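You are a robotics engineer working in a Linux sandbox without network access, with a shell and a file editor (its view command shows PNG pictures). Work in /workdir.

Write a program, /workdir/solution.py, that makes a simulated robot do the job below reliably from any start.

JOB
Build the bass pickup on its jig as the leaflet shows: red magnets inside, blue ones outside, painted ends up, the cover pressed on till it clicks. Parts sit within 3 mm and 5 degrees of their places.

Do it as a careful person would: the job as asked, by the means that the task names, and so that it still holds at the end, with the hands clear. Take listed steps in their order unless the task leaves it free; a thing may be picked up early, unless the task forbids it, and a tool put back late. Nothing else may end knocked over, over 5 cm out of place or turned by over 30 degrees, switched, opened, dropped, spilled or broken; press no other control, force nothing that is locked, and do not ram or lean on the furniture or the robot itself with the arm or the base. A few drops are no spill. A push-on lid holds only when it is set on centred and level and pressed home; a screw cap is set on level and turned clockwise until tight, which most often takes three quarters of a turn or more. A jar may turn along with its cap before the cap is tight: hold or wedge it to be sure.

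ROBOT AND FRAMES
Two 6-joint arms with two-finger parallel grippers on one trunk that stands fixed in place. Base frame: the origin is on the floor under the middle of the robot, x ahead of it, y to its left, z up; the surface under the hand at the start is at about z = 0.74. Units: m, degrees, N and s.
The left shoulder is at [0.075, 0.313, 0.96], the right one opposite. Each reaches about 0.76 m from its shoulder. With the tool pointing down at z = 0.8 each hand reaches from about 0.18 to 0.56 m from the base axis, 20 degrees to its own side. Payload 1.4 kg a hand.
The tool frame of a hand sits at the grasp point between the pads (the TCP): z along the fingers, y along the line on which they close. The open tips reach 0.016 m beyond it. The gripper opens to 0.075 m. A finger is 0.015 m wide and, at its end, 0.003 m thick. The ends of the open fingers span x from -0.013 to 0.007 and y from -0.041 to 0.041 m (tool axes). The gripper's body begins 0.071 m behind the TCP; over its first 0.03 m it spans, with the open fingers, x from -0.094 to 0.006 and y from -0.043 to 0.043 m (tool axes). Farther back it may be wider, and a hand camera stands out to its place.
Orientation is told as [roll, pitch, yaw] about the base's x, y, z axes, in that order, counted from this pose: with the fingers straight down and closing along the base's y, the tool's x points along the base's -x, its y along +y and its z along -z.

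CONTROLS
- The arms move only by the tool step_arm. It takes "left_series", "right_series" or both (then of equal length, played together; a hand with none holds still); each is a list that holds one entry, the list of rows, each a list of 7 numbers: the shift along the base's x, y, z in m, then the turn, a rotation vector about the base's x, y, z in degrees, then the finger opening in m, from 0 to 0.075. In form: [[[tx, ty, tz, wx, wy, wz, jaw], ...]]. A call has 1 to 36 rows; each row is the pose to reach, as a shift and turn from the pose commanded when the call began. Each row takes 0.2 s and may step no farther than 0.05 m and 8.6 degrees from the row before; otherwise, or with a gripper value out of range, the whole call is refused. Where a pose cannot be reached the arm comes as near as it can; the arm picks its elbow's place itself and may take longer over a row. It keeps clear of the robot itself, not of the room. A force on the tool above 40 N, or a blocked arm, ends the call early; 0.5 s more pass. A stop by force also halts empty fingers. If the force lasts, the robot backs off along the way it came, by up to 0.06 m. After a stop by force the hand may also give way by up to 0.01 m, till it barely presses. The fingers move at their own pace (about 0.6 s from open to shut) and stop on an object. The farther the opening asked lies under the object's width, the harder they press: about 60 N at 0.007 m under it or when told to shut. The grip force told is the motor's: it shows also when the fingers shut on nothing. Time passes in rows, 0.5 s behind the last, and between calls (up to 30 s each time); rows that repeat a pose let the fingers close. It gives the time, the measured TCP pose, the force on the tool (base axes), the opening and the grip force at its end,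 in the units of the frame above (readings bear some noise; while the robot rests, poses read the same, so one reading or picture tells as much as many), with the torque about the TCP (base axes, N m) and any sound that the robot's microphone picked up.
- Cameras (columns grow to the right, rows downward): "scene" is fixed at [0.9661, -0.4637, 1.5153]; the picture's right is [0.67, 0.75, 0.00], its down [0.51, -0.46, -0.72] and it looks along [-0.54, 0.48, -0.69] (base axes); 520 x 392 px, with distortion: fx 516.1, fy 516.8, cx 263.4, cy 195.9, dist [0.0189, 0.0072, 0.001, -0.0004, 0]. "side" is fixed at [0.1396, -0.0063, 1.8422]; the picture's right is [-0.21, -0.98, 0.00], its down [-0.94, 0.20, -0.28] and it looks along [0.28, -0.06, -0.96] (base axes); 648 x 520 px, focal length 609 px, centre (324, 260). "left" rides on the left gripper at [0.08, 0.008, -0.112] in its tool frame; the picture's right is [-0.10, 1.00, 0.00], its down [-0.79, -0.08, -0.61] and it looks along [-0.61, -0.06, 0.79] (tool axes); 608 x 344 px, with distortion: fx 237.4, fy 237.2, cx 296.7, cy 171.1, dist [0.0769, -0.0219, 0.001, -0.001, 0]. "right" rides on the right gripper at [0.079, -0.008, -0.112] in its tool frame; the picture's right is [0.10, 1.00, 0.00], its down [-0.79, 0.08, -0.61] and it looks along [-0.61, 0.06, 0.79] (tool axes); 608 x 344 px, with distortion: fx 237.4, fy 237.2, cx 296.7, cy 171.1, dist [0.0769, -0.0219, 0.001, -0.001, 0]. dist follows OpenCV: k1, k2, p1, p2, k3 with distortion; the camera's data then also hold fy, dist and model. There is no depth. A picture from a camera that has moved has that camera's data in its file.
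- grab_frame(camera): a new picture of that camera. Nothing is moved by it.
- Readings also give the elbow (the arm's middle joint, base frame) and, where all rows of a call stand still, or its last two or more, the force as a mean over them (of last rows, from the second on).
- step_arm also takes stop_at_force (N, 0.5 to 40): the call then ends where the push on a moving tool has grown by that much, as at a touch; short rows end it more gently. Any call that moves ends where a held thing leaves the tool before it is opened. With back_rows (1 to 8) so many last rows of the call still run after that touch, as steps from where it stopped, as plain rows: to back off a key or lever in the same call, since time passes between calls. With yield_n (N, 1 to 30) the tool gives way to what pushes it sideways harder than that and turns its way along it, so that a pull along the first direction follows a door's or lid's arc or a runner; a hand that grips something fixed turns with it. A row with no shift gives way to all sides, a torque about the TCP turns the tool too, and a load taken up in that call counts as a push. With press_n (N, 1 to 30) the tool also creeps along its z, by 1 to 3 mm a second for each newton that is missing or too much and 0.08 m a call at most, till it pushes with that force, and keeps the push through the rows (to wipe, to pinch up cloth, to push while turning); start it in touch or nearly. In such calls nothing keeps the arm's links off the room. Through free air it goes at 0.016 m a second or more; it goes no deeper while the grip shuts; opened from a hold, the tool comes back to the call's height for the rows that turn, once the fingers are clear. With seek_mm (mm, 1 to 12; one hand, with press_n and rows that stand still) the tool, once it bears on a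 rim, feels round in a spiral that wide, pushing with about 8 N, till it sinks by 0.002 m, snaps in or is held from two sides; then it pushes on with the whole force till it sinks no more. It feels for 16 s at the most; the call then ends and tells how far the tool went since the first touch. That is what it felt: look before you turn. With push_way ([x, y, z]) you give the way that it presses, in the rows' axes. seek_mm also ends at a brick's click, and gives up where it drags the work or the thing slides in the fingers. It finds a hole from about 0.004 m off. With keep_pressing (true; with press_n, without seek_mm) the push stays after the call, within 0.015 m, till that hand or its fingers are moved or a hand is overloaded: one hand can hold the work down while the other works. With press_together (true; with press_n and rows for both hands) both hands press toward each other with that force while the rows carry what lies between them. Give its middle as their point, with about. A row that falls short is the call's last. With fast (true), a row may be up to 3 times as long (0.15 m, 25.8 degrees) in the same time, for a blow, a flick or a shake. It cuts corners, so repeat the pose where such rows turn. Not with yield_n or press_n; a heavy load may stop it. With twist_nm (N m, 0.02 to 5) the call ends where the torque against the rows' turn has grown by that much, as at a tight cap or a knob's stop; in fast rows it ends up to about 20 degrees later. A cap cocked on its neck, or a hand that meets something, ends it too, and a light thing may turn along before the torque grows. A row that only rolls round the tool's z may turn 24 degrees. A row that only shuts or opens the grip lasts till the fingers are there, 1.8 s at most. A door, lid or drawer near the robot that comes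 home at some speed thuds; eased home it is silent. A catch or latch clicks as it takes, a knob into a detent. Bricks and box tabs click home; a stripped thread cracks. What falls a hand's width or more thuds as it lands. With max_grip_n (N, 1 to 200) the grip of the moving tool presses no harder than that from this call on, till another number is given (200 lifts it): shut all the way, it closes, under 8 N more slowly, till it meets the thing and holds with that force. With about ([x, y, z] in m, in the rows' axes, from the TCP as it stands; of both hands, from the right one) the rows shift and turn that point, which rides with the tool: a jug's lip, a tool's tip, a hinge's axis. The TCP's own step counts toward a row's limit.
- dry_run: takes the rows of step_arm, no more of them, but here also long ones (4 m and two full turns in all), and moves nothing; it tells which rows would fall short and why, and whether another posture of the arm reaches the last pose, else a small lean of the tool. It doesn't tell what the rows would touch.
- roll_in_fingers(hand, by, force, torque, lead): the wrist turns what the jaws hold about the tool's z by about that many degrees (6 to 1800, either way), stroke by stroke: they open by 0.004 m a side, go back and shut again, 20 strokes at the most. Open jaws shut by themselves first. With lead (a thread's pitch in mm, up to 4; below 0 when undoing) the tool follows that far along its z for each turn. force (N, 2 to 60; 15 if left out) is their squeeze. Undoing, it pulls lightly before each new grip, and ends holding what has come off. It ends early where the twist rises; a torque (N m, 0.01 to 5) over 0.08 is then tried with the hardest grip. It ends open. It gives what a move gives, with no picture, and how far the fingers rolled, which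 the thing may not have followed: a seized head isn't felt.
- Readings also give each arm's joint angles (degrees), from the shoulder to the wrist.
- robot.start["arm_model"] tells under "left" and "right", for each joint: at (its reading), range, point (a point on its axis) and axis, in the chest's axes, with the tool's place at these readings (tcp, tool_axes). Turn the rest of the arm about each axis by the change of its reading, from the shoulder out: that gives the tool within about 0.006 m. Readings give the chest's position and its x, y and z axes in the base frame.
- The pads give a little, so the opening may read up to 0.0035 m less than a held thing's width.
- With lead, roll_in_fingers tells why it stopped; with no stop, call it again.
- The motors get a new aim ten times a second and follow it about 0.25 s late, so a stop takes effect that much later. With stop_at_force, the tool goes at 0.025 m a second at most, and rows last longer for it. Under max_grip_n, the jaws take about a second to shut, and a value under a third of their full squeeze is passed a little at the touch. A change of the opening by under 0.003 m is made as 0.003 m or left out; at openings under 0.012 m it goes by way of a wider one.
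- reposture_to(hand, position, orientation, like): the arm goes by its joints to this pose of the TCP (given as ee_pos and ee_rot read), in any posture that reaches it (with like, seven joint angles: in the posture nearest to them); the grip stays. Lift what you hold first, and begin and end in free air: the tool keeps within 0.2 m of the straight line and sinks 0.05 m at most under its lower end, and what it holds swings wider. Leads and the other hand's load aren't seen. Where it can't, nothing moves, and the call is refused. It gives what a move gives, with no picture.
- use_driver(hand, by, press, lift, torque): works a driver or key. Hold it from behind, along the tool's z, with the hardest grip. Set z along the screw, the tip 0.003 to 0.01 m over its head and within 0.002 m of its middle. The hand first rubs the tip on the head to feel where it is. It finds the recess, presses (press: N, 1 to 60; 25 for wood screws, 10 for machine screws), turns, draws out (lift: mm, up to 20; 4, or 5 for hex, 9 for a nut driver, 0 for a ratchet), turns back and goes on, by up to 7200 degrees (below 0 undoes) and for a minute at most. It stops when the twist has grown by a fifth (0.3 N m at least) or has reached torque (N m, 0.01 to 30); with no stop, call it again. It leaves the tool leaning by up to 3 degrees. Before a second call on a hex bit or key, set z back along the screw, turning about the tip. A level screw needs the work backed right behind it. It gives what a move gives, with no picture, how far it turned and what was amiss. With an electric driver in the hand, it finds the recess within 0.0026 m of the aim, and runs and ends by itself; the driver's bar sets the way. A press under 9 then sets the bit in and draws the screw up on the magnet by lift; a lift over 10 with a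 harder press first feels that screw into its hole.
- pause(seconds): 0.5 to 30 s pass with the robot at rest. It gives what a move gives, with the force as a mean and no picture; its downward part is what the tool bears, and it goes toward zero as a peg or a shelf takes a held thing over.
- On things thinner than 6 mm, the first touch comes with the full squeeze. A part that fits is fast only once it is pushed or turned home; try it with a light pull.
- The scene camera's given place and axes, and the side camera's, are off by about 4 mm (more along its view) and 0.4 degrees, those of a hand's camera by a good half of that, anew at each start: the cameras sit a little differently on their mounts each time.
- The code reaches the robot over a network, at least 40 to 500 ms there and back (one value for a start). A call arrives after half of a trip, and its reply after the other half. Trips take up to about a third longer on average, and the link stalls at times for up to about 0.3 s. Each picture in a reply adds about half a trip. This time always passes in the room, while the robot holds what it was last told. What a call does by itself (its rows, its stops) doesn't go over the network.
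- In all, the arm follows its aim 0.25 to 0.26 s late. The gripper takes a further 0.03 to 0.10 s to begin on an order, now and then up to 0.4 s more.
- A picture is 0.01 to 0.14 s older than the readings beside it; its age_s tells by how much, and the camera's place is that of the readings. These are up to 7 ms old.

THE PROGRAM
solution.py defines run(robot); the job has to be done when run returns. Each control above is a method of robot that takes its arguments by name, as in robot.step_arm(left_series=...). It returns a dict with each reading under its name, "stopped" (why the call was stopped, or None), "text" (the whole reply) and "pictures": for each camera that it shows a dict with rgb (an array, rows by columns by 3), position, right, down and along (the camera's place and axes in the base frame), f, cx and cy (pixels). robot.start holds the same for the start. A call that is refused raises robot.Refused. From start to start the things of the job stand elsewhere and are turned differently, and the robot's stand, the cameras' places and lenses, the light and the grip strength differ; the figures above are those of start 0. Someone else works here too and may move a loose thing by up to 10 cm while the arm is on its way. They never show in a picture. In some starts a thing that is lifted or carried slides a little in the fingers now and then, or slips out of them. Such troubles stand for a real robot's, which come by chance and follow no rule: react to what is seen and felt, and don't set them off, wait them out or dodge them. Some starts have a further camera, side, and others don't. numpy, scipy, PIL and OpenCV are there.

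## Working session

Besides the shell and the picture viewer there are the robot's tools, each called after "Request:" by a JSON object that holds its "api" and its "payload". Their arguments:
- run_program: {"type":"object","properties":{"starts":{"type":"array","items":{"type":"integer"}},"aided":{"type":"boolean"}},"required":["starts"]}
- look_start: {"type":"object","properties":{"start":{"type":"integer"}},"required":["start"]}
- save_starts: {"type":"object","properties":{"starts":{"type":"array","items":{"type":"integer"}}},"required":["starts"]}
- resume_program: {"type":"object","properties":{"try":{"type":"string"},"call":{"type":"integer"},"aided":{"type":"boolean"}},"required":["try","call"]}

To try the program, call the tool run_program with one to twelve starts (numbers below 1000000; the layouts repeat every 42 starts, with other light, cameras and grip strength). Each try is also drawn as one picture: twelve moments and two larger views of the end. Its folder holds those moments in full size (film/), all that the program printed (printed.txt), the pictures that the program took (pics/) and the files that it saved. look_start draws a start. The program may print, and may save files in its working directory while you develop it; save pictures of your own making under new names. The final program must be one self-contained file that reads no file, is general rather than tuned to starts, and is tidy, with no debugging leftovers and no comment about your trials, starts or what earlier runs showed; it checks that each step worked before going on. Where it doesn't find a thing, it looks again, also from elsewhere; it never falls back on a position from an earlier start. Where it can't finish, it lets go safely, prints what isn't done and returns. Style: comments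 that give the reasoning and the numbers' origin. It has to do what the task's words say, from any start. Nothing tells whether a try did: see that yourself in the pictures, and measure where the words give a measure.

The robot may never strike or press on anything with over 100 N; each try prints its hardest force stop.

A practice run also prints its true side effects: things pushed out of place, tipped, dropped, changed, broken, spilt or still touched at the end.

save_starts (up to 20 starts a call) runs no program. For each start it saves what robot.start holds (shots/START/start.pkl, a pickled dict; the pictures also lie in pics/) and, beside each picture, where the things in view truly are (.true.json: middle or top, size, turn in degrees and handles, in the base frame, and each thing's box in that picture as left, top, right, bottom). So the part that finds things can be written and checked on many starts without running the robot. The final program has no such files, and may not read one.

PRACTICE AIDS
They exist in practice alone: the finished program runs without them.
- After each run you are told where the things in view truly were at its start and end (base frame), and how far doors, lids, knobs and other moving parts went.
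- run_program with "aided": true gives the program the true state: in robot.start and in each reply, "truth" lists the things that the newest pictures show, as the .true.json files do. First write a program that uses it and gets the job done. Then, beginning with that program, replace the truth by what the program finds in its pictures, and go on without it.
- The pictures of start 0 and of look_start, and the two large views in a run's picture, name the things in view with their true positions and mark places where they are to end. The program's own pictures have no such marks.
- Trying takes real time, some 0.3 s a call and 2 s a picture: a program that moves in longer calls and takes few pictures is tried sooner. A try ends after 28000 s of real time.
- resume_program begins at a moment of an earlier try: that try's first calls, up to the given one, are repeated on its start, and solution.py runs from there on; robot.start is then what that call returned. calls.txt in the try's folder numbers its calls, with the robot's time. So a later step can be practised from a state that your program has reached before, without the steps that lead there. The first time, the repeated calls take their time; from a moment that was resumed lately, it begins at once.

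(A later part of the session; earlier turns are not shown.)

```bash
cd /workdir && cat src/6_job.py
```

```text
# ---------------------------------------------------------------- the job

MOVED_A_LITTLE = spread(6, 6, 1, 2, 2, 6)
JUST_GRIPPED = spread(1.2, 1.2, 1.2, 0.7, 2.5, 0.5)     # the pads leave a plate free to turn about y only
MAGNET_GRIPPED = spread(0.5, 0.3, 0.5, 0.4, 0.6, 0.01)  # pictures tell little of its depth and tilt
SLIPPED = spread(5, 1, 5, 1, 8, 1)
JUST_LEFT = spread(1.2, 1.2, 3, 2.5, 2.5, 1.5)
MAGNET_LEFT = spread(0.5, 0.5, 3, 1, 1, 0.01)
GRIP = 45.0                         # N
AIMS = [(0, 0), (0, 0), (0.8, 0), (-0.8, 0), (0, 0.6), (0, -0.6), (0, 0)]     # beside the guides, try by try
TROUBLES = 5                       # so many setbacks are put up with

# Places from which the table is looked over, in rounds: back from the jig, across to the hand's
# own side, height, and yaw toward the other side.
LOOKOUTS = ([(110, 90, 890, 0), (110, 220, 890, 0), (110, 330, 890, 0)],
            [(200, 360, 880, 0), (200, 190, 880, 0), (200, 30, 880, 0)],
            [(70, 10, 860, 30), (60, 160, 860, 40), (50, 290, 860, 40), (70, 420, 870, 40)])


class Builder:
    """Carries the job out, one part after the other."""

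    def __init__(self, robot):
        self.bench = bench = Bench()
        self.arms = [Arm(robot, name, bench.belief) for name in ("left", "right")]
        self.parked = set(self.arms)
        self.random, self.setbacks = np.random.default_rng(0), 0        # setbacks at the present step
        self.seated = {}            # seat: the part that has been seen to sit in it
        baseplate, coil = bench.plates[:2]
        # The leaflet's steps. The baseplate rests on a pad 1.1 mm over the jig. Guides: the jig's
        # pins, the baseplate's pins, the coil's bores, the red magnets, the top plate's rim.
        self.steps = {
            "baseplate": [Seat("brass", bench.jig, flat(0, 0, 16.1), 11)],
            "coil": [Seat("copper", baseplate, flat(0, 0, 5), 10)],
            "magnets": [Seat(colour, coil, flat(x, 0, 0), 14) for x, colour in zip(BORES, ("blue", "red", "red", "blue"))],
            "top plate": [Seat("black", coil, flat(0, 0, 14), 12)],
            "cover": [Seat("cream", baseplate, flat(0, 0, 5), 18)],
        }

    # -- getting about

    def travel(self, arm, goal):
        """Takes the hand to a pose by way of the air over the parts. The way is made higher, and
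        drawn back from the leaflet, until it passes everything with room to spare."""
        if arm in self.parked:
            for other in self.arms:
                self.park(other)
            self.parked.discard(arm)
        arm.settle_command()
        start, body, ways = arm.pose(), arm.body(), []
        for back, height in ((0, 0), (0, 790), (0, 815), (0, 850), (50, 850), (110, 880), (170, 910)):
            out, over = (rigid((-back, 0, max(0, height - (apply(pose, body[:, :3])[:, 2] - body[:, 3]).min()))) @ pose
                         for pose in (start, goal))
            up, down = arm.line(start, out), arm.line(over, goal)
            path = np.vstack([arm.q, up, np.linspace(up[-1], down[0], 40), down])
            spare = self.bench.clearance(arm.spheres(path, body))
            # Far from its ends the way needs more room, as the arm trails its aim at speed.
            to_ends = np.min([norm((arm.pose(path) - pose)[:, :3, 3], axis=1) for pose in (start, goal)], 0)
            wanted = np.minimum(min(spare[0], spare[-1], 8) - 1 + to_ends / 6, 22)
            ways.append(((spare - wanted).min(), path[1:]))
            if ways[-1][0] >= 0:
                break
        self.must(arm, arm.follow(max(ways, key=lambda way: way[0])[1]))

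    def park(self, arm):
        if arm not in self.parked:
            self.travel(arm, tool_pose((260, 400 * arm.side, 940)))
            self.parked.add(arm)

    @staticmethod
    def must(arm, done):
        if arm.load and arm.gap < arm.load.shape.size[1] - 5:
            raise Trouble(f"the {arm.load.name} slipped out of the fingers")
        if not done:
            raise Trouble(f"the {arm.name} arm stopped short: {arm.reply['stopped'] or 'out of reach'}")

    # -- looking

    def survey(self):
        """Looks over the table with both hands and finds all loose parts anew, from more places
        as long as something is missing."""
        bench, views = self.bench, []
        for part in bench.boards + bench.plates + bench.magnets:
            if part not in self.seated.values():
                bench.forget(part)
        try:
            for lookouts in LOOKOUTS:
                for arm in sorted(self.arms, key=self.parked.__contains__):
                    for back, across, height, yaw in lookouts:
                        x, y = (520, 0) if bench.jig.pose is None else bench.jig.pose[:2, 3]
                        self.travel(arm, tool_pose((x - back, y + arm.side * across, height), -arm.side * yaw * DEG))
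                        views.append(arm.look())
                        bench.sight_jig(views[-1])
                if bench.jig.pose is not None:
                    bench.find_slabs(views)
                    if bench.leaflet is None:
                        bench.find_leaflet(views)
                    bench.find_magnets(views)
                    note("survey", *[f"\n  {t.name} {t.pose[:3, 3].round(1)} {yaw_of(t.pose) / DEG:.0f} {tilt_of(t.pose) / DEG:.0f}" for t in bench.known()])
                    if all(part.pose is not None for part in bench.plates + bench.magnets):
                        return
        finally:
            for view in views:
                bench.belief.drop(view)

    def look(self, arm, part=None, slack=np.zeros((6, 6))):
        """Takes a picture and measures the part in the hand, the things near it and, last, the
        given part, whose fit is returned."""
        bench, view = self.bench, arm.look()
        try:
            if arm.load:
                self.measure_load(arm, view)
            for thing in bench.known():
                if thing is not part and norm((thing.pose - arm.pose())[:2, 3]) < thing.shape.size[0] / 2 + 70:
                    bench.measure(view, thing)
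            if part:
                fit = bench.measure(view, part)
                return fit if fit.good or not slack.any() else bench.measure(view, part, slack=slack)
        finally:
            bench.belief.drop(view)

    def measure_load(self, arm, view):
        """The part is taken to lie as it was gripped, unless it fits much better as if it had
        slid. The fingers often shade it, so its colour doesn't count here."""
        shape = arm.load.shape
        expected, doubt = inv(arm.mount) @ arm.gripped, MAGNET_GRIPPED if is_magnet(shape) else JUST_GRIPPED
        bores = [(seat.base.shape, inv(view.pose) @ seat.base.pose) for seat in self.open_seats()[:1] if is_magnet(shape)]
        fit = view.polish(shape, inv(arm.mount) @ arm.hold, expected, doubt, bores)
        if fit.edges < 0.8:
            fit = max(fit, view.fit(shape, expected, doubt, bores), key=lambda fit: fit.edges)
        if fit.edges < 0.6:
            slid = view.fit(shape, expected, SLIPPED, bores)
            if slid.edges > max(fit.edges + 0.3, 0.7):
                fit = slid
        if fit.edges < 0.5 and not is_magnet(shape):
            raise Trouble(f"the {arm.load.name} is not seen in the hand")
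        note_fit(view, shape, fit)
        arm.hold, view.held = arm.mount @ fit.pose, [(shape, fit.pose)]
        moved = to_twist(inv(expected) @ fit.pose)
        if moved @ np.linalg.solve(doubt, moved) > 12 and fit.edges > 0.7:
            note("slid", moved)
            arm.gripped = arm.hold

    # -- taking a part

    def take(self, route):
        bench, arm, part = self.bench, route.arm, route.part
        _, width, height = part.shape.size
        arm.opening = width + PLAY_TO_TAKE
        self.travel(arm, lifted(route.tool, 60))
        if not self.look(arm, part, MOVED_A_LITTLE).good:
            raise Trouble(f"the {part.name} is not where it was")
        self.descend(arm, part, route.turn @ route.grasp, min(height, 12) + 10, (-2.5, 0.6) if height < 6 else (-2, 1.6),
                     1.8 if is_magnet(part.shape) else 4, 3)
        hold = inv(arm.pose()) @ part.pose @ route.turn
        self.must(arm, arm.grip(0, max_grip_n=GRIP))
        note("gap", arm.gap)
        if not width - 4 < arm.gap < width + 1.5:
            raise Trouble(f"the fingers did not close on the {part.name}")
        # The pads centre the part and square it with themselves.
        hold[:3, :3] = rigid(turn=np.cross(hold[:3, 1], (0, 1, 0)))[:3, :3] @ hold[:3, :3]
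        hold[1, 3] = 0
        arm.load, arm.hold, arm.gripped = part, hold, hold
        part.shape = HELD_MAGNET.get(part.shape.colour, part.shape)
        bench.forget(part)
        self.must(arm, arm.slide_to(lifted(arm.pose(), 30)))
        self.look(arm)
        note("hold", to_twist(inv(hold) @ arm.hold))

    def descend(self, arm, part, tool, rise, heights, along, across):
        """Brings the empty hand down by rise to a pose in the part's axes: to between two heights
        from it, and within so much along and across the fingers. What a descent misses is
        allowed for in the next."""
        (low, high), allowance = heights, np.zeros(3)
        middle = (low + high) / 2 * UP
        for attempt in range(7):
            self.must(arm, arm.slide_to(lifted(part.pose @ tool, rise)))
            if not self.look(arm, part, MOVED_A_LITTLE).good and attempt:
                raise Trouble(f"the {part.name} is not where it was")
            self.must(arm, arm.slide_to(rigid(allowance + middle) @ part.pose @ tool, free=low + high > -1))
            self.look(arm, part)
            error, closing = point(arm.pose(), FINGERTIP) - point(part.pose @ tool, FINGERTIP), arm.pose()[:3, 1]
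            note("descend", part.name, error, error @ closing)
            if (low - 0.25 * attempt < error[2] < high + 0.15 * attempt and abs(error @ closing) < across
                    and abs(error @ np.cross(closing, UP)) < along + 0.2 * attempt):
                return
            allowance -= 0.5 * np.clip(error - middle, -4, 4)
        raise Trouble(f"the fingers do not get down to the {part.name}")

    # -- setting it down

    def way_down(self, arm, seat):
        """The least cost of bringing the held part to a seat, the part's turn there, and how high
        it is let go: higher than planned if it lies deeper in the hand than planned."""
        shape = arm.load.shape
        drops = seat.drop + np.arange(4 if seat.entry else 2)
        tools = np.array([lifted(seat.pose, drop) @ symmetries(shape) @ inv(arm.hold) for drop in drops])
        costs = effort(self.bench, arm, tools, shape.size[1] + PLAY_TO_LEAVE, None) + 1.5 * (drops[:, None] - seat.drop)
        drop, turn = np.unravel_index(costs.argmin(), costs.shape)
        return costs.min(), symmetries(shape)[turn], drops[drop]

    def deliver(self, arm, seat):
        bench, part = self.bench, arm.load
        for attempt in range(7):
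            cost, turn, drop = self.way_down(arm, seat)
            note("deliver", cost, drop)
            if cost >= NEVER:
                raise Trouble(f"the {part.name} lies so in the hand that it can't be put down")
            self.travel(arm, lifted(seat.pose, seat.entry + 26) @ turn @ inv(arm.hold))
            self.look(arm)
            if (not seat.entry or self.thread(arm, seat, turn, attempt)) and self.lower(arm, seat, turn, drop):
                break
            self.must(arm, arm.slide_to(lifted(arm.pose(), 16), free=False))
        else:
            raise Trouble(f"the {part.name} does not go down")
        pose = arm.pose() @ arm.hold
        pose = seat.pose @ turn if seat.entry else flat(*pose[:2, 3], TABLE, yaw_of(pose))
        self.let_go(arm)
        bench.put(part, pose, MAGNET_LEFT if is_magnet(part.shape) else JUST_LEFT, seat.base)
        if not self.look(arm, part, MOVED_A_LITTLE * (not seat.entry)).good:
            raise Trouble(f"the {part.name} is not where it was left")
        note("left", part.name, *seat.offset_of(part.pose, part.shape))

    def lower(self, arm, seat, turn, drop):
        """Takes the held part down to where it is let go, with a light push if it rubs."""
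        above = seat.offset_of(arm.pose() @ arm.hold, arm.load.shape)[1]
        for force in (0, 4):
            if above < drop + (1.5 if seat.entry else 0.5):
                return True
            if force:
                self.must(arm, arm.push(arm.hold[:3, 3], force if seat.entry else 1))
            else:
                self.must(arm, arm.slide_to(lifted(seat.pose, drop - 1.5) @ turn @ inv(arm.hold), pace=4, free=False))
            self.look(arm)
            above = seat.offset_of(arm.pose() @ arm.hold, arm.load.shape)[1]
            note("down", *seat.offset_of(arm.pose() @ arm.hold, arm.load.shape))
        return above < (seat.entry - 5 if seat.entry else 2.5)

    def let_go(self, arm):
        """Opens just clear of what is between the fingers, rises, and then opens wide."""
        if arm.load:
            arm.load.shape = UPRIGHT_MAGNET.get(arm.load.shape.colour, arm.load.shape)
        arm.load = None
        self.must(arm, arm.grip(max(arm.opening, arm.gap + PLAY_TO_LEAVE + 1)))
        self.must(arm, arm.slide_to(lifted(arm.pose(), 30)))
        self.must(arm, arm.grip(75))

    def thread(self, arm, seat, turn, attempt):
        """Brings the held part from over its guides onto them. Moves of the whole arm scatter by
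        more than the lead-ins catch. So the wrist alone lines the part up, allowing for the arc
        on which the shoulder alone then lowers it. If it stays on top, it is pushed and wiggled."""
        shape = arm.load.shape
        reach = 0 if is_magnet(shape) else shape.size[0] / 2 - 6
        moving = [1, 3, 4, 5][:3 + (reach > 0)]
        steered = [0, 1, 2, 5][:len(moving)]
        entry = seat.offset @ turn @ flat(*AIMS[attempt], seat.entry)

        def measure():
            """The part's twist from the entry, the joints' turns to there, the wrist's share in mm."""
            self.look(arm)
            off = to_twist(inv(seat.base.pose @ entry) @ arm.pose() @ arm.hold)
            rates, change = arm.rates(arm.pose() @ arm.hold, arm.true()), np.zeros(6)
            wanted = -off
            wanted[2] = min(wanted[2] - 0.5, 0)
            change[moving] = np.linalg.solve(rates[np.ix_(steered, moving)], wanted[steered])
            note("thread", off, change / DEG)
            return off, change, rates * change * WRIST

        self.must(arm, arm.slide_to(lifted(seat.base.pose @ entry, 4.5) @ inv(arm.hold)))
        for step in range(10):
            off, change, shares = measure()
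            x, y, *_, yaw = shares.sum(1)
            if norm(off[3:5]) > 4 * DEG or reach * abs(off[4]) > 2:
                return False
            if np.hypot(x, abs(y) + reach * abs(yaw)) < 0.5 + 0.08 * step or off[2] - reach * abs(off[4]) < 0.3:
                break
            self.must(arm, arm.trim(change * (np.maximum(norm(shares[:2], axis=0), reach * abs(shares[5])) > 0.3)))
        for force in (0, 3, 6):
            if off[2] + reach * abs(off[4]) < -2.5 and norm(off[:2]) < 2:
                note("threaded")
                return True
            if off[2] < 1 and norm(off[:2]) > 2.5:
                return False
            if force:
                self.must(arm, arm.push(arm.hold[:3, 3], force, change * WRIST, wiggle=2))
            else:
                self.must(arm, arm.dip(change[1] + 0.6 * DEG))
            off, change, _ = measure()
        return off[2] + reach * abs(off[4]) < -2.5 and norm(off[:2]) < 2

    def press(self, part, seat):
        """Presses on the middle of a part that is on its guides, with both fingertips and in
        steps of rising force, till it clicks."""
        bench, (_, width, height) = self.bench, part.shape.size
        corners = FINGERTIP + np.outer(-7.5 * np.sign(LEANS), (1, 0, 0))        # the one that touches first
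        tools = np.array([tool_pose((0, 0, height), 0, lean) @ rigid(-corner) for lean, corner in zip(LEANS, corners)])
        tools, gap = symmetries(part.shape)[:, None] @ tools, max(width - 13, 0)
        costs = np.array([effort(bench, arm, lifted(part.pose @ tools, 1), gap, part) + ((LEANS - 4 * DEG) / (15 * DEG)) ** 2 for arm in self.arms])
        which, turn, lean = np.unravel_index(costs.argmin(), costs.shape)
        arm, tool = self.arms[which], tools[turn, lean]
        note("press", arm.name, LEANS[lean] / DEG, costs.min())
        if costs.min() >= NEVER:
            raise Trouble(f"no hand can press on the {part.name}")
        arm.opening = gap
        self.travel(arm, lifted(part.pose @ tool, 40))
        self.look(arm, part)
        self.descend(arm, part, tool, 16, (-3, 0.6), 4, 2)
        for force in (4, 10, 15, 20, 24, 28, 32, 35, 38) if part.shape is COVER else (4, 8):
            if not self.snapped:
                done = arm.push(corners[lean], force, wiggle=2 * (force < 9))
                note("pushed", force, arm.reply[arm.name + "_wrist_force"], arm.swell, point(inv(seat.pose) @ arm.pose(), corners[lean]))
                if not done:
                    break
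        arm.settle_command()
        arm.ease()
        self.let_go(arm)
        bench.belief.loosen(part, JUST_LEFT)
        self.look(arm, part)
        note("pressed", *seat.offset_of(part.pose, part.shape))

    @property
    def snapped(self):
        return any(arm.snapped for arm in self.arms)

    # -- the whole job

    def open_seats(self):
        """The empty seats of the first step that isn't done."""
        for seats in self.steps.values():
            if any(seat not in self.seated for seat in seats):
                return [seat for seat in seats if seat not in self.seated]
        return []

    def advance(self, seats):
        """Does the next thing toward filling one of the seats."""
        bench = self.bench
        parts = [part for part in bench.plates + bench.magnets if part.pose is not None and part not in self.seated.values()
                 and any(seat.colour == part.shape.colour for seat in seats)]
        if not parts:
            raise Trouble(f"the {seats[0].colour} part is not found")
        for part, seat in ((part, seat) for part in parts for seat in seats if seat.colour == part.shape.colour):
            beside, above, turned = seat.offset_of(part.pose, part.shape)
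            if beside < 2 and above < seat.entry - 3 and turned < 8 * DEG:
                if part.shape is COVER:
                    self.press(part, seat)
                    if not self.snapped:
                        raise Trouble("the cover does not click")
                elif above > (4 if is_magnet(part.shape) else 1.8):
                    self.press(part, seat)
                    if seat.offset_of(part.pose, part.shape)[1] > above - 1:
                        break
                    return
                self.seat(part, seat)
                return
        route = plan(bench, self.arms, parts, seats, lambda shape: self.random.random(shape) * 4 * self.setbacks)
        note("route", route.part.name, describe(route))
        if route.cost >= NEVER:
            raise Trouble(f"no hand gets at the {route.part.name}")
        self.take(route)
        self.deliver(route.arm, route.seat)

    def seat(self, part, seat):
        """Notes that a part sits in its seat, which then tells its pose best."""
        poses = seat.pose @ symmetries(part.shape)
        self.bench.put(part, poses[norm(turn_of(inv(poses) @ part.pose), axis=1).argmin()], SEATED, seat.base)
        self.seated[seat], self.setbacks = part, 0

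    def free_hands(self):
        """After a setback: a part that is still held is set down on the table."""
        for arm in self.arms:
            if arm not in self.parked:
                arm.settle_command()
                if arm.load and arm.grip(0) and arm.gap > arm.load.shape.size[1] - 5:
                    self.must(arm, arm.slide_to(lifted(arm.pose(), 35)))
                    self.deliver(arm, min(resting_seats(self.bench, arm.load), key=lambda seat: self.way_down(arm, seat)[0]))
                else:
                    self.let_go(arm)

    def build(self):
        troubles, sure = [], False
        while self.open_seats() and len(troubles) < TROUBLES:
            try:
                if not sure:
                    if troubles:
                        self.free_hands()
                    self.survey()
                    sure = True
                self.advance(self.open_seats())
            except Trouble as trouble:
                print("Setback:", trouble)
                note("TROUBLE", trouble)
                troubles.append(trouble)
                self.setbacks, sure = self.setbacks + 1, False
        for arm in self.arms:
            self.park(arm)


def run(robot):
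    Builder(robot).build()
```

```bash
cd /workdir && cat src/3_arm.py src/4_world.py
```

```text
# ---------------------------------------------------------------- the arms

JOINTS = [0, 1, 3, 4, 5, 6]         # of the seven readings the third is no joint

# How far each joint trails its aim while it slides (friction over stiffness), as measured.
LAG = np.array([0.45, 1.35, 0.8, 0.7, 0.72, 0.65]) * DEG
SHOULDER, WRIST = np.eye(6)[1], np.array([0, 0, 0, 1, 1, 1])
STIFFNESS = np.array([80, 80, 80, 10, 10, 10]) * 1000.0     # N mm per radian, from pushes on the table


class Offsets:
    """What is to be added to the readings of six joints."""

    def __init__(self, covariance):
        self.values, self.covariance = np.zeros(6), covariance

    def nudge(self, change):
        self.values = self.values + change


class Arm:
    """One arm: its kinematics, its camera, and moves that allow for the joints' friction."""

    def __init__(self, robot, name, belief):
        self.robot, self.name, self.belief, self.side = robot, name, belief, 1 if name == "left" else -1
        start = robot.start
        model, chest = start["arm_model"][name], np.eye(4)
        chest[:3, :3], chest[:3, 3] = np.transpose(start["chest axes"]), 1000 * np.array(start["chest position"])
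        self.zero, self.limits = (np.array(model[key])[JOINTS] * DEG for key in ("at", "range"))
        self.points = apply(chest, 1000 * np.array(model["point"])[JOINTS])
        self.axes = np.array(model["axis"])[JOINTS] @ chest[:3, :3].T
        self.axes /= norm(self.axes, axis=1, keepdims=True)
        self.generators = np.zeros((6, 4, 4))
        self.generators[:, :3, :3] = np.cross(np.eye(3), self.axes[:, None])
        self.generators[:, :3, 3] = np.cross(self.points, self.axes)
        self.rest = chest @ rigid(1000 * np.array(model["tcp"]), turn_of(np.transpose(model["tool_axes"])))

        # The readings are off by a few mm but by up to 6 degrees at the fingertips, as the task
        # says. Fixed joint offsets of that effect explain it, but for a share that goes with posture.
        working = np.array([10, 45, 70, 65, 90, 10]) * DEG
        per_twist = inv(self.rates(self.forward(working)[0], working))
        self.bias = Offsets(per_twist @ spread(4, 4, 4, 2.2, 2.8, 3) @ per_twist.T)
        self.sag = Offsets(np.eye(6) * (0.3 * DEG) ** 2)
        for offsets in (self.bias, self.sag):
            belief.add(offsets, offsets.covariance)
        self.snapped = False                # whether a snap has been heard
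        self.take_reading(start)
        self.aim, self.last_seen = self.q.copy(), self.q.copy()
        self.command, self.command_known = self.forward(self.q)[0], False
        self.lags = np.array([LAG, LAG])    # backward and forward
        self.opening, self.wood = 75.0, None
        self.load = self.hold = self.gripped = None     # the part in the hand; its pose on the tool now and at first
        self.told_mounts, self.mount, self.mount_seen = [], None, False
        self.take_picture(start["pictures"][name])

    # -- kinematics

    def forward(self, q):
        """The tool's pose at joint angles q (... x 6), and each joint's axis and a point on it."""
        pose, axes, points = np.eye(4), [], []
        angles = (q - self.zero)[..., None, None]
        for j, generator in enumerate(self.generators):
            angle = angles[..., j, :, :]
            pose = pose @ (np.eye(4) + np.sin(angle) * generator + (1 - np.cos(angle)) * (generator @ generator))
            axes.append(pose[..., :3, :3] @ self.axes[j])
            points.append(point(pose, self.points[j]))
        return pose @ self.rest, np.stack(axes, -2), np.stack(points, -2)

    def inverse(self, poses, q=None):
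        """Joint angles for the pose(s), regardless of limits, and how far they miss (mm).
        Without a first guess it starts from a bent arm that points at the pose."""
        if q is None:
            reach = poses[..., :2, 3] - self.points[0, :2]
            swing = -np.arctan2(reach[..., 1], reach[..., 0])
            roll = swing + np.arctan2(poses[..., 0, 1], poses[..., 1, 1])
            q = np.stack(np.broadcast_arrays(swing, 50 * DEG, 75 * DEG, 55 * DEG, 90 * DEG, roll), -1)
        for _ in range(25):
            pose, axes, points = self.forward(q)
            error = np.concatenate([(poses - pose)[..., :3, 3], 200 * turn_of(poses @ np.swapaxes(pose * [1, 1, 1, 0], -1, -2))], -1)
            if np.abs(error).max() < 0.01:
                break
            rates = np.concatenate([np.cross(axes, pose[..., None, :3, 3] - points), 200 * axes], -1)
            change = np.linalg.solve(rates @ np.swapaxes(rates, -1, -2) + 20 * np.eye(6), rates @ error[..., None])[..., 0]
            q = q + change * np.minimum(1, 0.4 / (np.abs(change).max(-1, keepdims=True) + 1e-9))
        return (q + np.pi) % (2 * np.pi) - np.pi, norm(error, axis=-1)

    def true(self, q=None):
        """The true joint angles at the readings q (by default the present ones)."""
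        return (self.q if q is None else q) + self.bias.values + self.sag.values

    def pose(self, q=None):
        """Where the tool truly is when the joints read q."""
        return self.forward(self.true(q))[0]

    def rates(self, target, angles):
        """The twist of a pose that rides with the tool, per unit turn of each joint."""
        _, axes, points = self.forward(angles)
        return np.hstack([np.cross(axes, target[:3, 3] - points) @ target[:3, :3], axes @ target[:3, :3]]).T

    def joints(self, poses, near=None):
        """The readings at which the tool is truly at the pose(s), and the room left to the
        nearest limit in degrees (below 0: out of reach). The elbow is straight at 14 degrees;
        within 12 degrees of that it no longer governs the reach, so that counts as its limit."""
        shift = self.bias.values + self.sag.values
        q, miss = self.inverse(poses, None if near is None else near + shift)
        q = q - shift
        low, high = q + np.minimum(shift, 0), q + np.maximum(shift, 0)      # of reading and true angle
        room = np.minimum(low - self.limits[:, 0], self.limits[:, 1] - high).min(-1)
        room = np.minimum(room, (low[..., 2] - 26 * DEG) / 2)
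        return q, np.where(miss < 0.5, room / DEG, -99.0)

    def spheres(self, q, in_tool):
        """Spheres that ride with the tool, in the room, and the wrist's motor on either side."""
        pose, axes, _ = self.forward(self.true(q))
        motors = point(pose, (-44, 0, -166))[..., None, :] + np.array([[-65], [65]]) * axes[..., 4:5, :]
        middles = np.concatenate([apply(pose, in_tool[:, :3]), motors], -2)
        return np.concatenate([middles, np.broadcast_to(np.r_[in_tool[:, 3], 36, 36][:, None], middles.shape[:-1] + (1,))], -1)

    # -- readings and pictures

    def take_reading(self, reply):
        self.reply = reply
        self.q = np.array(reply[self.name + "_joint angles"])[JOINTS] * DEG
        self.gap = 1000 * reply[self.name + "_finger_gap"]
        self.snapped |= bool(re.search("heard:.*(snap|click)", reply.get("text", "")))

    def take_picture(self, picture):
        """The camera's place, as told with a picture, shows whether a joint has slipped since the
        last reading. Its told place on the tool is the mean of all so far. It truly sits a few mm
        off that; its picture of the wide open fingers tells by how much."""
        axes = np.transpose([picture["right"], picture["down"], picture["along"]])
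        camera = rigid(1000 * np.array(picture["position"]), turn_of(axes))
        tool = self.forward(self.q)[0]
        self.told_mounts.append(to_twist(inv(tool) @ camera))
        told = from_twist(np.mean(self.told_mounts, 0))
        rates, doubt = self.rates(tool, self.q), spread(0.4, 0.4, 0.4, 0.03, 0.03, 0.03) / (0.15 * DEG) ** 2
        self.q = self.q + rates.T @ np.linalg.solve(rates @ rates.T + doubt, to_twist(inv(tool) @ camera @ inv(told)))
        if not self.mount_seen:
            fit = View(picture).fit(finger_shape(self.gap), inv(told), spread(2.5, 2.5, 2.5, 0.1, 0.1, 0.1))
            self.mount_seen = self.gap > 70 and fit.edges > 0.85
            self.mount = inv(fit.pose) if self.mount_seen else told

    def look(self):
        """Takes a picture. The posture's share of the offsets fades as the joints move on."""
        picture = self.robot.grab_frame(camera=self.name)["pictures"][self.name]
        self.take_picture(picture)
        self.belief.fade(self.sag, np.exp(-0.015 - np.abs(self.q - self.last_seen).max() / (40 * DEG)))
        view = View(picture, (self.mount, self.gap), self.wood)
        view.pose, self.wood, self.last_seen = self.pose() @ self.mount, view.wood, self.q.copy()
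        rates = self.rates(view.pose, self.true())
        self.belief.add(view, spread(0.05, 0.05, 0.05, 0.01, 0.01, 0.01), (self.bias, rates), (self.sag, rates))
        return view

    # -- moves

    def send(self, aims, **options):
        """Gives the joints these aims, one per row. Returns whether all rows ran."""
        chain = [self.aim]
        for aim in aims:            # a row may be 50 mm and 8.6 degrees long
            step = to_twist(inv(self.forward(chain[-1])[0]) @ self.forward(aim)[0])
            chain += list(np.linspace(chain[-1], aim, int(max(norm(step[:3]) / 45, norm(step[3:]) / (7.5 * DEG))) + 2)[1:])
        chain = np.array(chain[1:])
        while len(chain):           # a call has 36 rows at most, and its turns stay unambiguous
            poses = self.forward(chain[:36])[0]
            turns = turn_of(poses @ inv(self.command)) / DEG
            count = np.r_[norm(turns, axis=1) > 100, True].argmax()
            rows = np.c_[(poses - self.command)[:, :3, 3] / 1000, turns, np.full(len(poses), self.opening / 1000)]
            self.take_reading(self.robot.step_arm(**{self.name + "_series": [rows[:count].tolist()]}, **options))
            self.aim, self.command, chain = chain[count - 1], poses[count - 1], chain[count:]
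            if self.reply["stopped"] or "out of reach" in self.reply["text"]:
                self.aim, self.command, self.command_known = self.q.copy(), self.forward(self.q)[0], False
                return False
        return True

    def follow(self, path, pace=30.0, free=True):
        """Goes along a path of readings at up to pace mm a row, easing in and out. Each joint's
        aim leads by its lag, so that the joint itself keeps to the path. The lags differ by a third
        between arms and postures, so they are learnt from moves that end in free air."""
        path = np.vstack([self.q, path])
        poses = self.forward(path)[0]
        steps = to_twist(inv(poses[:-1]) @ poses[1:])
        along = np.r_[0, np.cumsum(np.maximum(norm(steps[:, :3], axis=1), 250 * norm(steps[:, 3:], axis=1)) + 1e-6)]
        count = int(1.3 * along[-1] / pace) + 4
        speeds = np.minimum(np.minimum(np.arange(1, count + 1) / 2, np.arange(count, 0, -1) ** 2 / 16), 1)
        marks = np.r_[0, np.cumsum(speeds)] / speeds.sum() * along[-1]
        rows = np.transpose([np.interp(marks, along, joint) for joint in path.T])
        aims, ways, runs = [], np.zeros(6), np.zeros(6)
        for row, step in zip(rows[1:], np.diff(rows, axis=0)):
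            ways = np.where(np.abs(step) > 0.01 * DEG, np.sign(step), ways)
            runs = np.where(runs * ways > 0, runs, 0) + step
            aims.append(self.within_limits(row + self.bearing(row) + ways * self.lags[(ways > 0) * 1, range(6)]))
        done = self.send(aims + aims[-1:])
        if done and free:
            self.learn_lags(0.3 * np.array([-1 * (runs < -0.8 * DEG), runs > 0.8 * DEG]) * (rows[-1] - self.q))
        return done

    def learn_lags(self, changes):
        self.lags = np.clip(self.lags + changes, 0.3 * LAG, 2 * LAG)

    def lead(self, q, local, force):
        """How far the aims must lead the joints to exert a force at a point of the tool."""
        pose, axes, points = self.forward(self.true(q))
        return (np.cross(point(pose, local) - points, force) * axes).sum(1) / STIFFNESS

    def bearing(self, q):
        """The lead that bears the part in the hand; the robot bears its own weight by itself."""
        return self.lead(q, self.hold[:3, 3], WEIGHT[self.load.shape.colour] * UP) if self.load else np.zeros(6)

    def settle_command(self):
        """Rows count from the commanded pose, which isn't told, neither at the start nor after a
        stop. A move by the joints to where the hand already is sets it."""
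        if not self.command_known:
            self.aim, self.command = self.q.copy(), self.forward(self.q)[0]
            angles = Rotation.from_matrix((self.command @ FINGERS_DOWN)[:3, :3]).as_euler("xyz", degrees=True)
            self.take_reading(self.robot.reposture_to(hand=self.name, position=(self.command[:3, 3] / 1000).tolist(), orientation=angles.tolist(),
                                                      like=self.reply[self.name + "_joint angles"]))
            self.command_known = True

    def within_limits(self, q):
        return np.clip(q, *(self.limits + [0.3 * DEG, -0.3 * DEG]).T)

    def line(self, start, end):
        """The readings along the straight line between two poses, as far as the limits allow."""
        turn, shift = turn_of(end @ inv(start)), (end - start)[:3, 3]
        shares = np.linspace(0, 1, int(norm(shift) / 12) + 3)[1:, None]
        poses = rigid(turn=shares * turn) @ start
        poses[:, :3, 3] = start[:3, 3] + shares * shift
        return self.within_limits(self.joints(poses)[0])

    def slide_to(self, pose, pace=12.0, free=True):
        return self.follow(self.line(self.pose(), pose), pace, free)

    def trim(self, change):
        """Turns wrist joints by less than they would jump if simply told to. Their aims swing
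        about the goal, ever less, which leaves them within 0.15 degrees of it. The other joints
        are aimed at where they are, so they stick."""
        goal, moving = self.q + change, change != 0
        swings = np.r_[np.linspace(2.2, 1, 13) * (-1) ** np.arange(13), 0]
        leads = (self.lags[1] - self.lags[0]) / 2 + np.outer(swings, LAG)
        done = self.send(self.within_limits(goal + self.bearing(goal) + leads * moving))
        self.learn_lags(0.5 * np.outer((-1, 1), (goal - self.q) * moving))
        return done

    def dip(self, angle):
        """Lowers the hand by the shoulder alone."""
        aims = self.q + self.bearing(self.q) + np.outer([0.5, 0.85, 1, 1], SHOULDER * angle) + SHOULDER * self.lags[1]
        return self.send(self.within_limits(aims))

    def pushing(self, q, local, force):
        """The aims with which a point of the tool presses down. The joints are so soft that a
        hard push takes a command far beyond the tool, and at 150 mm the arm counts as blocked.
        So the push slants as much as it takes to stay under that, up to what friction holds."""
        def aims(vector):
            return self.within_limits(q + self.lead(q, local, vector) + SHOULDER * self.lags[1])

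        def beyond(vector):
            return (self.forward(aims(vector))[0] - self.forward(q)[0])[:3, 3]

        outward = -beyond(-force * UP) * (1, 1, 0)
        for slant in np.arange(0, 0.51, 0.025):
            vector = force * (slant * outward / norm(outward) - UP)
            if norm(beyond(vector)) < 138:
                break
        note_swell(self, None, (slant, norm(beyond(vector))))
        return aims(vector)

    def push(self, local, force, change=np.zeros(6), wiggle=0.0):
        """Presses down with a point of the tool, on what it touches or nearly so. With wiggle
        (in lags) the wrist's aims go round meanwhile, so that it yields to a lead-in."""
        aim, rounds = self.pushing(self.q + change, local, force), np.arange(12) * np.pi / 2
        circles = np.c_[np.zeros((12, 3)), np.cos(rounds), np.sin(rounds), np.cos(0.75 * rounds)] * LAG * wiggle
        return self.send(self.within_limits(np.vstack([np.linspace(self.aim, aim, 4)[1:], aim + circles[:12 if wiggle else 1], aim])))

    def ease(self):
        """Takes back any push."""
        return self.send(self.within_limits(np.linspace(self.aim, self.q + self.bearing(self.q), 5)[1:]))

    def grip(self, opening, **options):
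        """Moves the fingers alone, with the joints at ease; the rows give them time."""
        self.opening = float(np.clip(opening, 0, 75))
        return self.send([self.within_limits(self.q)] * 4, **options)

    def body(self):
        """Spheres that fill the hand and points on the part in it, in the tool's axes."""
        spheres = hand_spheres(max(self.gap, self.opening))
        if self.load is None:
            return spheres
        length, width, height = self.load.shape.size
        box = [(x, y, z) for x in np.linspace(-length / 2, length / 2, 9) for y in (-width / 2, 0, width / 2) for z in (0, height)]
        return np.vstack([spheres, np.c_[apply(self.hold, box), np.zeros(len(box))]])


# ---------------------------------------------------------------- the things on the table

# How far a thing may be from where it is put down in the belief (x, y, z in mm, then degrees).
ANYWHERE_LEVEL = spread(40, 40, 0.2, 0.05, 0.05, 15)
GUESSED_LEVEL = spread(7, 7, 0.3, 0.2, 0.2, 5)          # from its patch of colour alone
GUESSED_LEANING = spread(7, 7, 6, 12, 10, 7)            # likewise, and perhaps propped on an edge
SIGHTED_LEVEL = spread(3, 3, 0.1, 0.05, 0.05, 2)        # from its edges, in one picture from afar
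SIGHTED_LEANING = spread(2, 2, 3, 6, 4, 3)
SIGHTED_UPRIGHT = spread(2.5, 2.5, 0.5, 0.3, 0.3, 0.01)
SIGHTED_LYING = spread(0.4, 3, 1.5, 8, 0.5, 0.01)
SEATED = spread(0.25, 0.25, 0.2, 0.3, 0.1, 0.25)        # the play of a part on its pins


class Thing(Placed):
    def __init__(self, name, shape):
        self.name, self.shape = name, shape


class Bench:
    """What is known of the table and the things on it."""

    def __init__(self):
        self.belief = Belief()
        self.jig = Thing("jig", JIG)
        self.boards = [Thing("plate board", PLATE_BOARD), Thing("magnet board", MAGNET_BOARD)]
        self.plates = [Thing(name, shape) for name, shape in (("baseplate", BASEPLATE), ("coil", COIL), ("top plate", TOP_PLATE), ("cover", COVER))]
        self.magnets = [Thing(colour + " magnet", UPRIGHT_MAGNET[colour]) for colour in ("blue", "red", "red", "blue")]
        self.leaflet = None

    def known(self):
        return [thing for thing in [self.jig] + self.boards + self.plates + self.magnets if thing.pose is not None]

    def put(self, thing, pose, covariance, beside=None):
        """Notes a thing at a pose that is known, within the covariance, relative to another."""
        sources = [(beside, carried(beside.pose, pose))] if beside else []
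        thing.pose = pose
        self.belief.add(thing, covariance, *sources)

    def forget(self, thing):
        thing.pose = None
        self.belief.drop(thing)

    def blockers(self, view, but=None):
        return view.held + [(thing.shape, inv(view.pose) @ thing.pose) for thing in self.known() if thing is not but]

    def measure(self, view, thing, start=None, slack=np.zeros((6, 6))):
        """Measures a thing and learns from it, if it is found where it may be; returns the fit.
        start: where in the camera it was sighted. slack: how far it may have been moved."""
        expected, blockers = inv(view.pose) @ thing.pose, self.blockers(view, thing)
        covariance = self.belief.between(view, thing)[1] + slack
        if start is None:
            fit = view.fit(thing.shape, expected, covariance, blockers)
        else:
            fit = view.polish(thing.shape, start, expected, covariance, blockers)
        surprise = to_twist(inv(expected) @ fit.pose)
        fit.surprise = surprise @ np.linalg.solve(covariance, surprise)
        if fit.good:
            self.belief.loosen(thing, slack)
            self.belief.learn(view, thing, fit)
        return fit

    def sight_jig(self, view):
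        """Looks for the jig all over a picture whose camera may be degrees off. The patch of
        colour gives the direction to it well, but not the distance."""
        jig, fits = self.jig, []
        for guess in patches([view], JIG, TABLE, 3):
            guess = inv(view.pose) @ guess
            away = np.r_[inv(guess)[:3, 3], 0, 0, 0]
            fits.append(view.fit(JIG, guess, spread(5, 5, 2, 3, 3, 5) + np.outer(away, away) * 0.06 ** 2, self.blockers(view, jig)))
        for fit in sorted(fits, key=lambda fit: -fit.merit):
            pose = view.pose @ fit.pose
            if fit.good and fit.edges > 0.75 and fit.seen > 0.4:
                if jig.pose is None:
                    self.put(jig, flat(*pose[:2, 3], TABLE, yaw_of(pose)), ANYWHERE_LEVEL)
                if self.measure(view, jig, fit.pose).good:
                    return True
        return False

    def locate(self, views, shape, guesses, covariance):
        """The pose, near one of the guesses, that the views bear out best, and how well."""
        best = (None, 0.0)
        for guess in guesses:
            shown = [view.outline(shape, inv(view.pose) @ guess)[4] / norm((view.pose - guess)[:3, 3]) for view in views]
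            nearest = [views[k] for k in np.argsort(shown)[::-1][:4] if shown[k] > 0]
            for view in nearest[:3]:
                fit = view.fit(shape, inv(view.pose) @ guess, covariance, self.blockers(view))
                if fit.good:
                    pose, support = view.pose @ fit.pose, 0.0
                    for other in nearest:
                        expected = inv(other.pose) @ pose
                        check = other.polish(shape, expected, expected, spread(1.5, 1.5, 1.5, 0.7, 0.7, 0.7), self.blockers(other))
                        support += check.seen * (check.edges + 0.3 * check.colour - 0.6)
                    best = max(best, (pose, support), key=lambda found: found[1])
        return best

    def find_slabs(self, views):
        """Finds the plates and boards that aren't known. The boards come last, as the plates
        hide much of them. Whatever is found also helps to place the pictures."""
        for thing in self.plates + self.boards:
            if thing.pose is None:
                level = thing in self.boards
                guesses = patches(views, thing.shape, TABLE if level else TABLE + 11, 3)
                pose, support = self.locate(views, thing.shape, guesses, GUESSED_LEVEL if level else GUESSED_LEANING)
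                if support > 0.3:
                    pose = flat(*pose[:2, 3], TABLE, yaw_of(pose)) if level else pose
                    self.put(thing, pose, SIGHTED_LEVEL if level else SIGHTED_LEANING, self.jig)
                    for view in views:
                        self.measure(view, thing)

    def floor(self, place):
        """The height at which a magnet would rest at this place."""
        heights = [TABLE]
        for thing in self.known():
            local, shape = point(inv(thing.pose), place), thing.shape
            if thing not in self.magnets and (np.abs(local[:2]) < shape.size[:2] / 2 - 1).all():
                in_hole = any(np.hypot(local[0] - x, local[1] - y) < radius for x, y, radius in shape.holes if radius > 6)
                depth = in_hole * (MAGNET_HOLE_DEPTH if thing in self.boards else shape.size[2])
                heights.append(point(thing.pose, (*local[:2], shape.size[2] - depth))[2])
        return max(heights)

    def painted_ends(self, views, colour):
        """Points at which several views agree on a spot of the colour, the best borne out first."""
        spots, found = [view.spots(colour) for view in views], []
        for view, pixels in zip(views, spots):
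            for pixel in pixels:
                points = np.array([view.ground(pixel, TABLE + height) for height in range(2, 60, 2)])
                votes = np.zeros(len(points))
                for other, seen in zip(views, spots):
                    miss = norm(other.pixels(points)[:, None] - seen, axis=2).min(1, initial=99)
                    shown = other.shows(apply(inv(other.pose), points + UP), self.blockers(other))
                    near = norm(points - other.pose[:3, 3], axis=1) < 380
                    votes += np.where(miss < 5, 1 - (miss / 6) ** 2, -0.5 * shown * near)
                found.append((votes.max(), points[votes.argmax()]))
        return [place for votes, place in sorted(found, key=lambda item: -item[0]) if votes > 1.3]

    def find_magnets(self, views):
        """Finds the magnets that aren't known. One whose paint is near the floor is lying."""
        for colour, upright in UPRIGHT_MAGNET.items():
            wanted = [magnet for magnet in self.magnets if magnet.pose is None and magnet.shape.colour == colour]
            length = upright.size[2]
            for place in self.painted_ends(views, colour) if wanted else []:
                ends = [point(magnet.pose, (0, 0, magnet.shape.size[2] - 2)) for magnet in self.magnets if magnet.pose is not None]
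                if not wanted or self.on_leaflet(place) or any(norm((end - place)[:2]) < 10 for end in ends):
                    continue
                floor = self.floor(place)
                if place[2] - floor > 14:
                    wanted[0].shape = upright
                    self.put(wanted.pop(0), flat(*place[:2], floor), SIGHTED_UPRIGHT, self.jig)
                    continue
                on_side = rigid(turn=(0, np.pi / 2, 0)) @ rigid((0, 0, 2 - length))
                guesses = [flat(*place[:2], floor + 6, yaw) @ on_side for yaw in np.arange(0, 360, 30) * DEG]
                pose, support = self.locate(views, LYING_MAGNET[colour], guesses, SIGHTED_LYING)
                if support > 0.3:
                    wanted[0].shape = LYING_MAGNET[colour]
                    self.put(wanted.pop(0), pose, SIGHTED_LYING, self.jig)

    def find_leaflet(self, views):
        """The leaflet's foot is the first band of paper beyond the jig that is wider than the
        jig. Its ends are where wood is seen again; unseen table counts as leaflet."""
        paper = cv2.blur(top_view(views, "paper", TABLE), (3, 5), anchor=(1, 0))
        beyond = PLAN_X > self.jig.pose[0, 3] + 72
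        rows = np.flatnonzero(beyond & ((paper > 0.55).sum(1) * PLAN_STEP > 260))
        foot, right, left = self.jig.pose[0, 3] + 80, PLAN_Y[0], PLAN_Y[-1]
        if len(rows):
            band = paper[rows[0] + 1]
            middle = np.median(PLAN_Y[paper[rows[0]] > 0.55])
            foot = PLAN_X[rows[0]] - 2
            right = PLAN_Y[(band < -0.5) & (PLAN_Y < middle)].max(initial=right)
            left = PLAN_Y[(band < -0.5) & (PLAN_Y > middle)].min(initial=left)
        # It leans back by 26 degrees and is 320 mm high; its stand is behind it.
        pose = rigid((foot, (left + right) / 2, TABLE), (0, 26 * DEG, 0)) @ rigid((75, 0, 0))
        self.leaflet = Thing("leaflet", Shape((150, left - right, 320), None))
        self.put(self.leaflet, pose, SEATED, self.jig)

    def on_leaflet(self, place):
        return (np.abs(point(inv(self.leaflet.pose), place)[:2]) < self.leaflet.shape.size[:2] / 2 + 3).all()

    def clearance(self, spheres, but=None, table=TABLE):
        """The least distance between each set of spheres (... x n x 4: middle, radius) and the
        table or anything on it. Things count as boxes with round upright edges."""
        middles, radii = np.float32(spheres[..., :3]), np.float32(spheres[..., 3])
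        least = (middles[..., 2] - table - radii).min(-1)
        for thing in self.known() + [self.leaflet] * (self.leaflet is not None):
            (length, width, height), back = thing.shape.size, np.float32(inv(thing.pose))
            boxes = [(0, 0, height / 2, length, width, height, thing.shape.corner)]
            boxes += [(x, y, height + high / 2, long, wide, high, 0) for x, y, long, wide, high in thing.shape.posts]
            local = middles @ back[:3, :3].T + back[:3, 3]
            for box in np.float32(boxes) if thing is not but else []:
                x, y, z = np.moveaxis(np.abs(local - box[:3]) - box[3:6] / 2, -1, 0)
                side = np.hypot((x + box[6]).clip(0), (y + box[6]).clip(0)) - box[6]
                least = np.minimum(least, (np.hypot(side.clip(0), z.clip(0)) - radii).min(-1))
        return least
```

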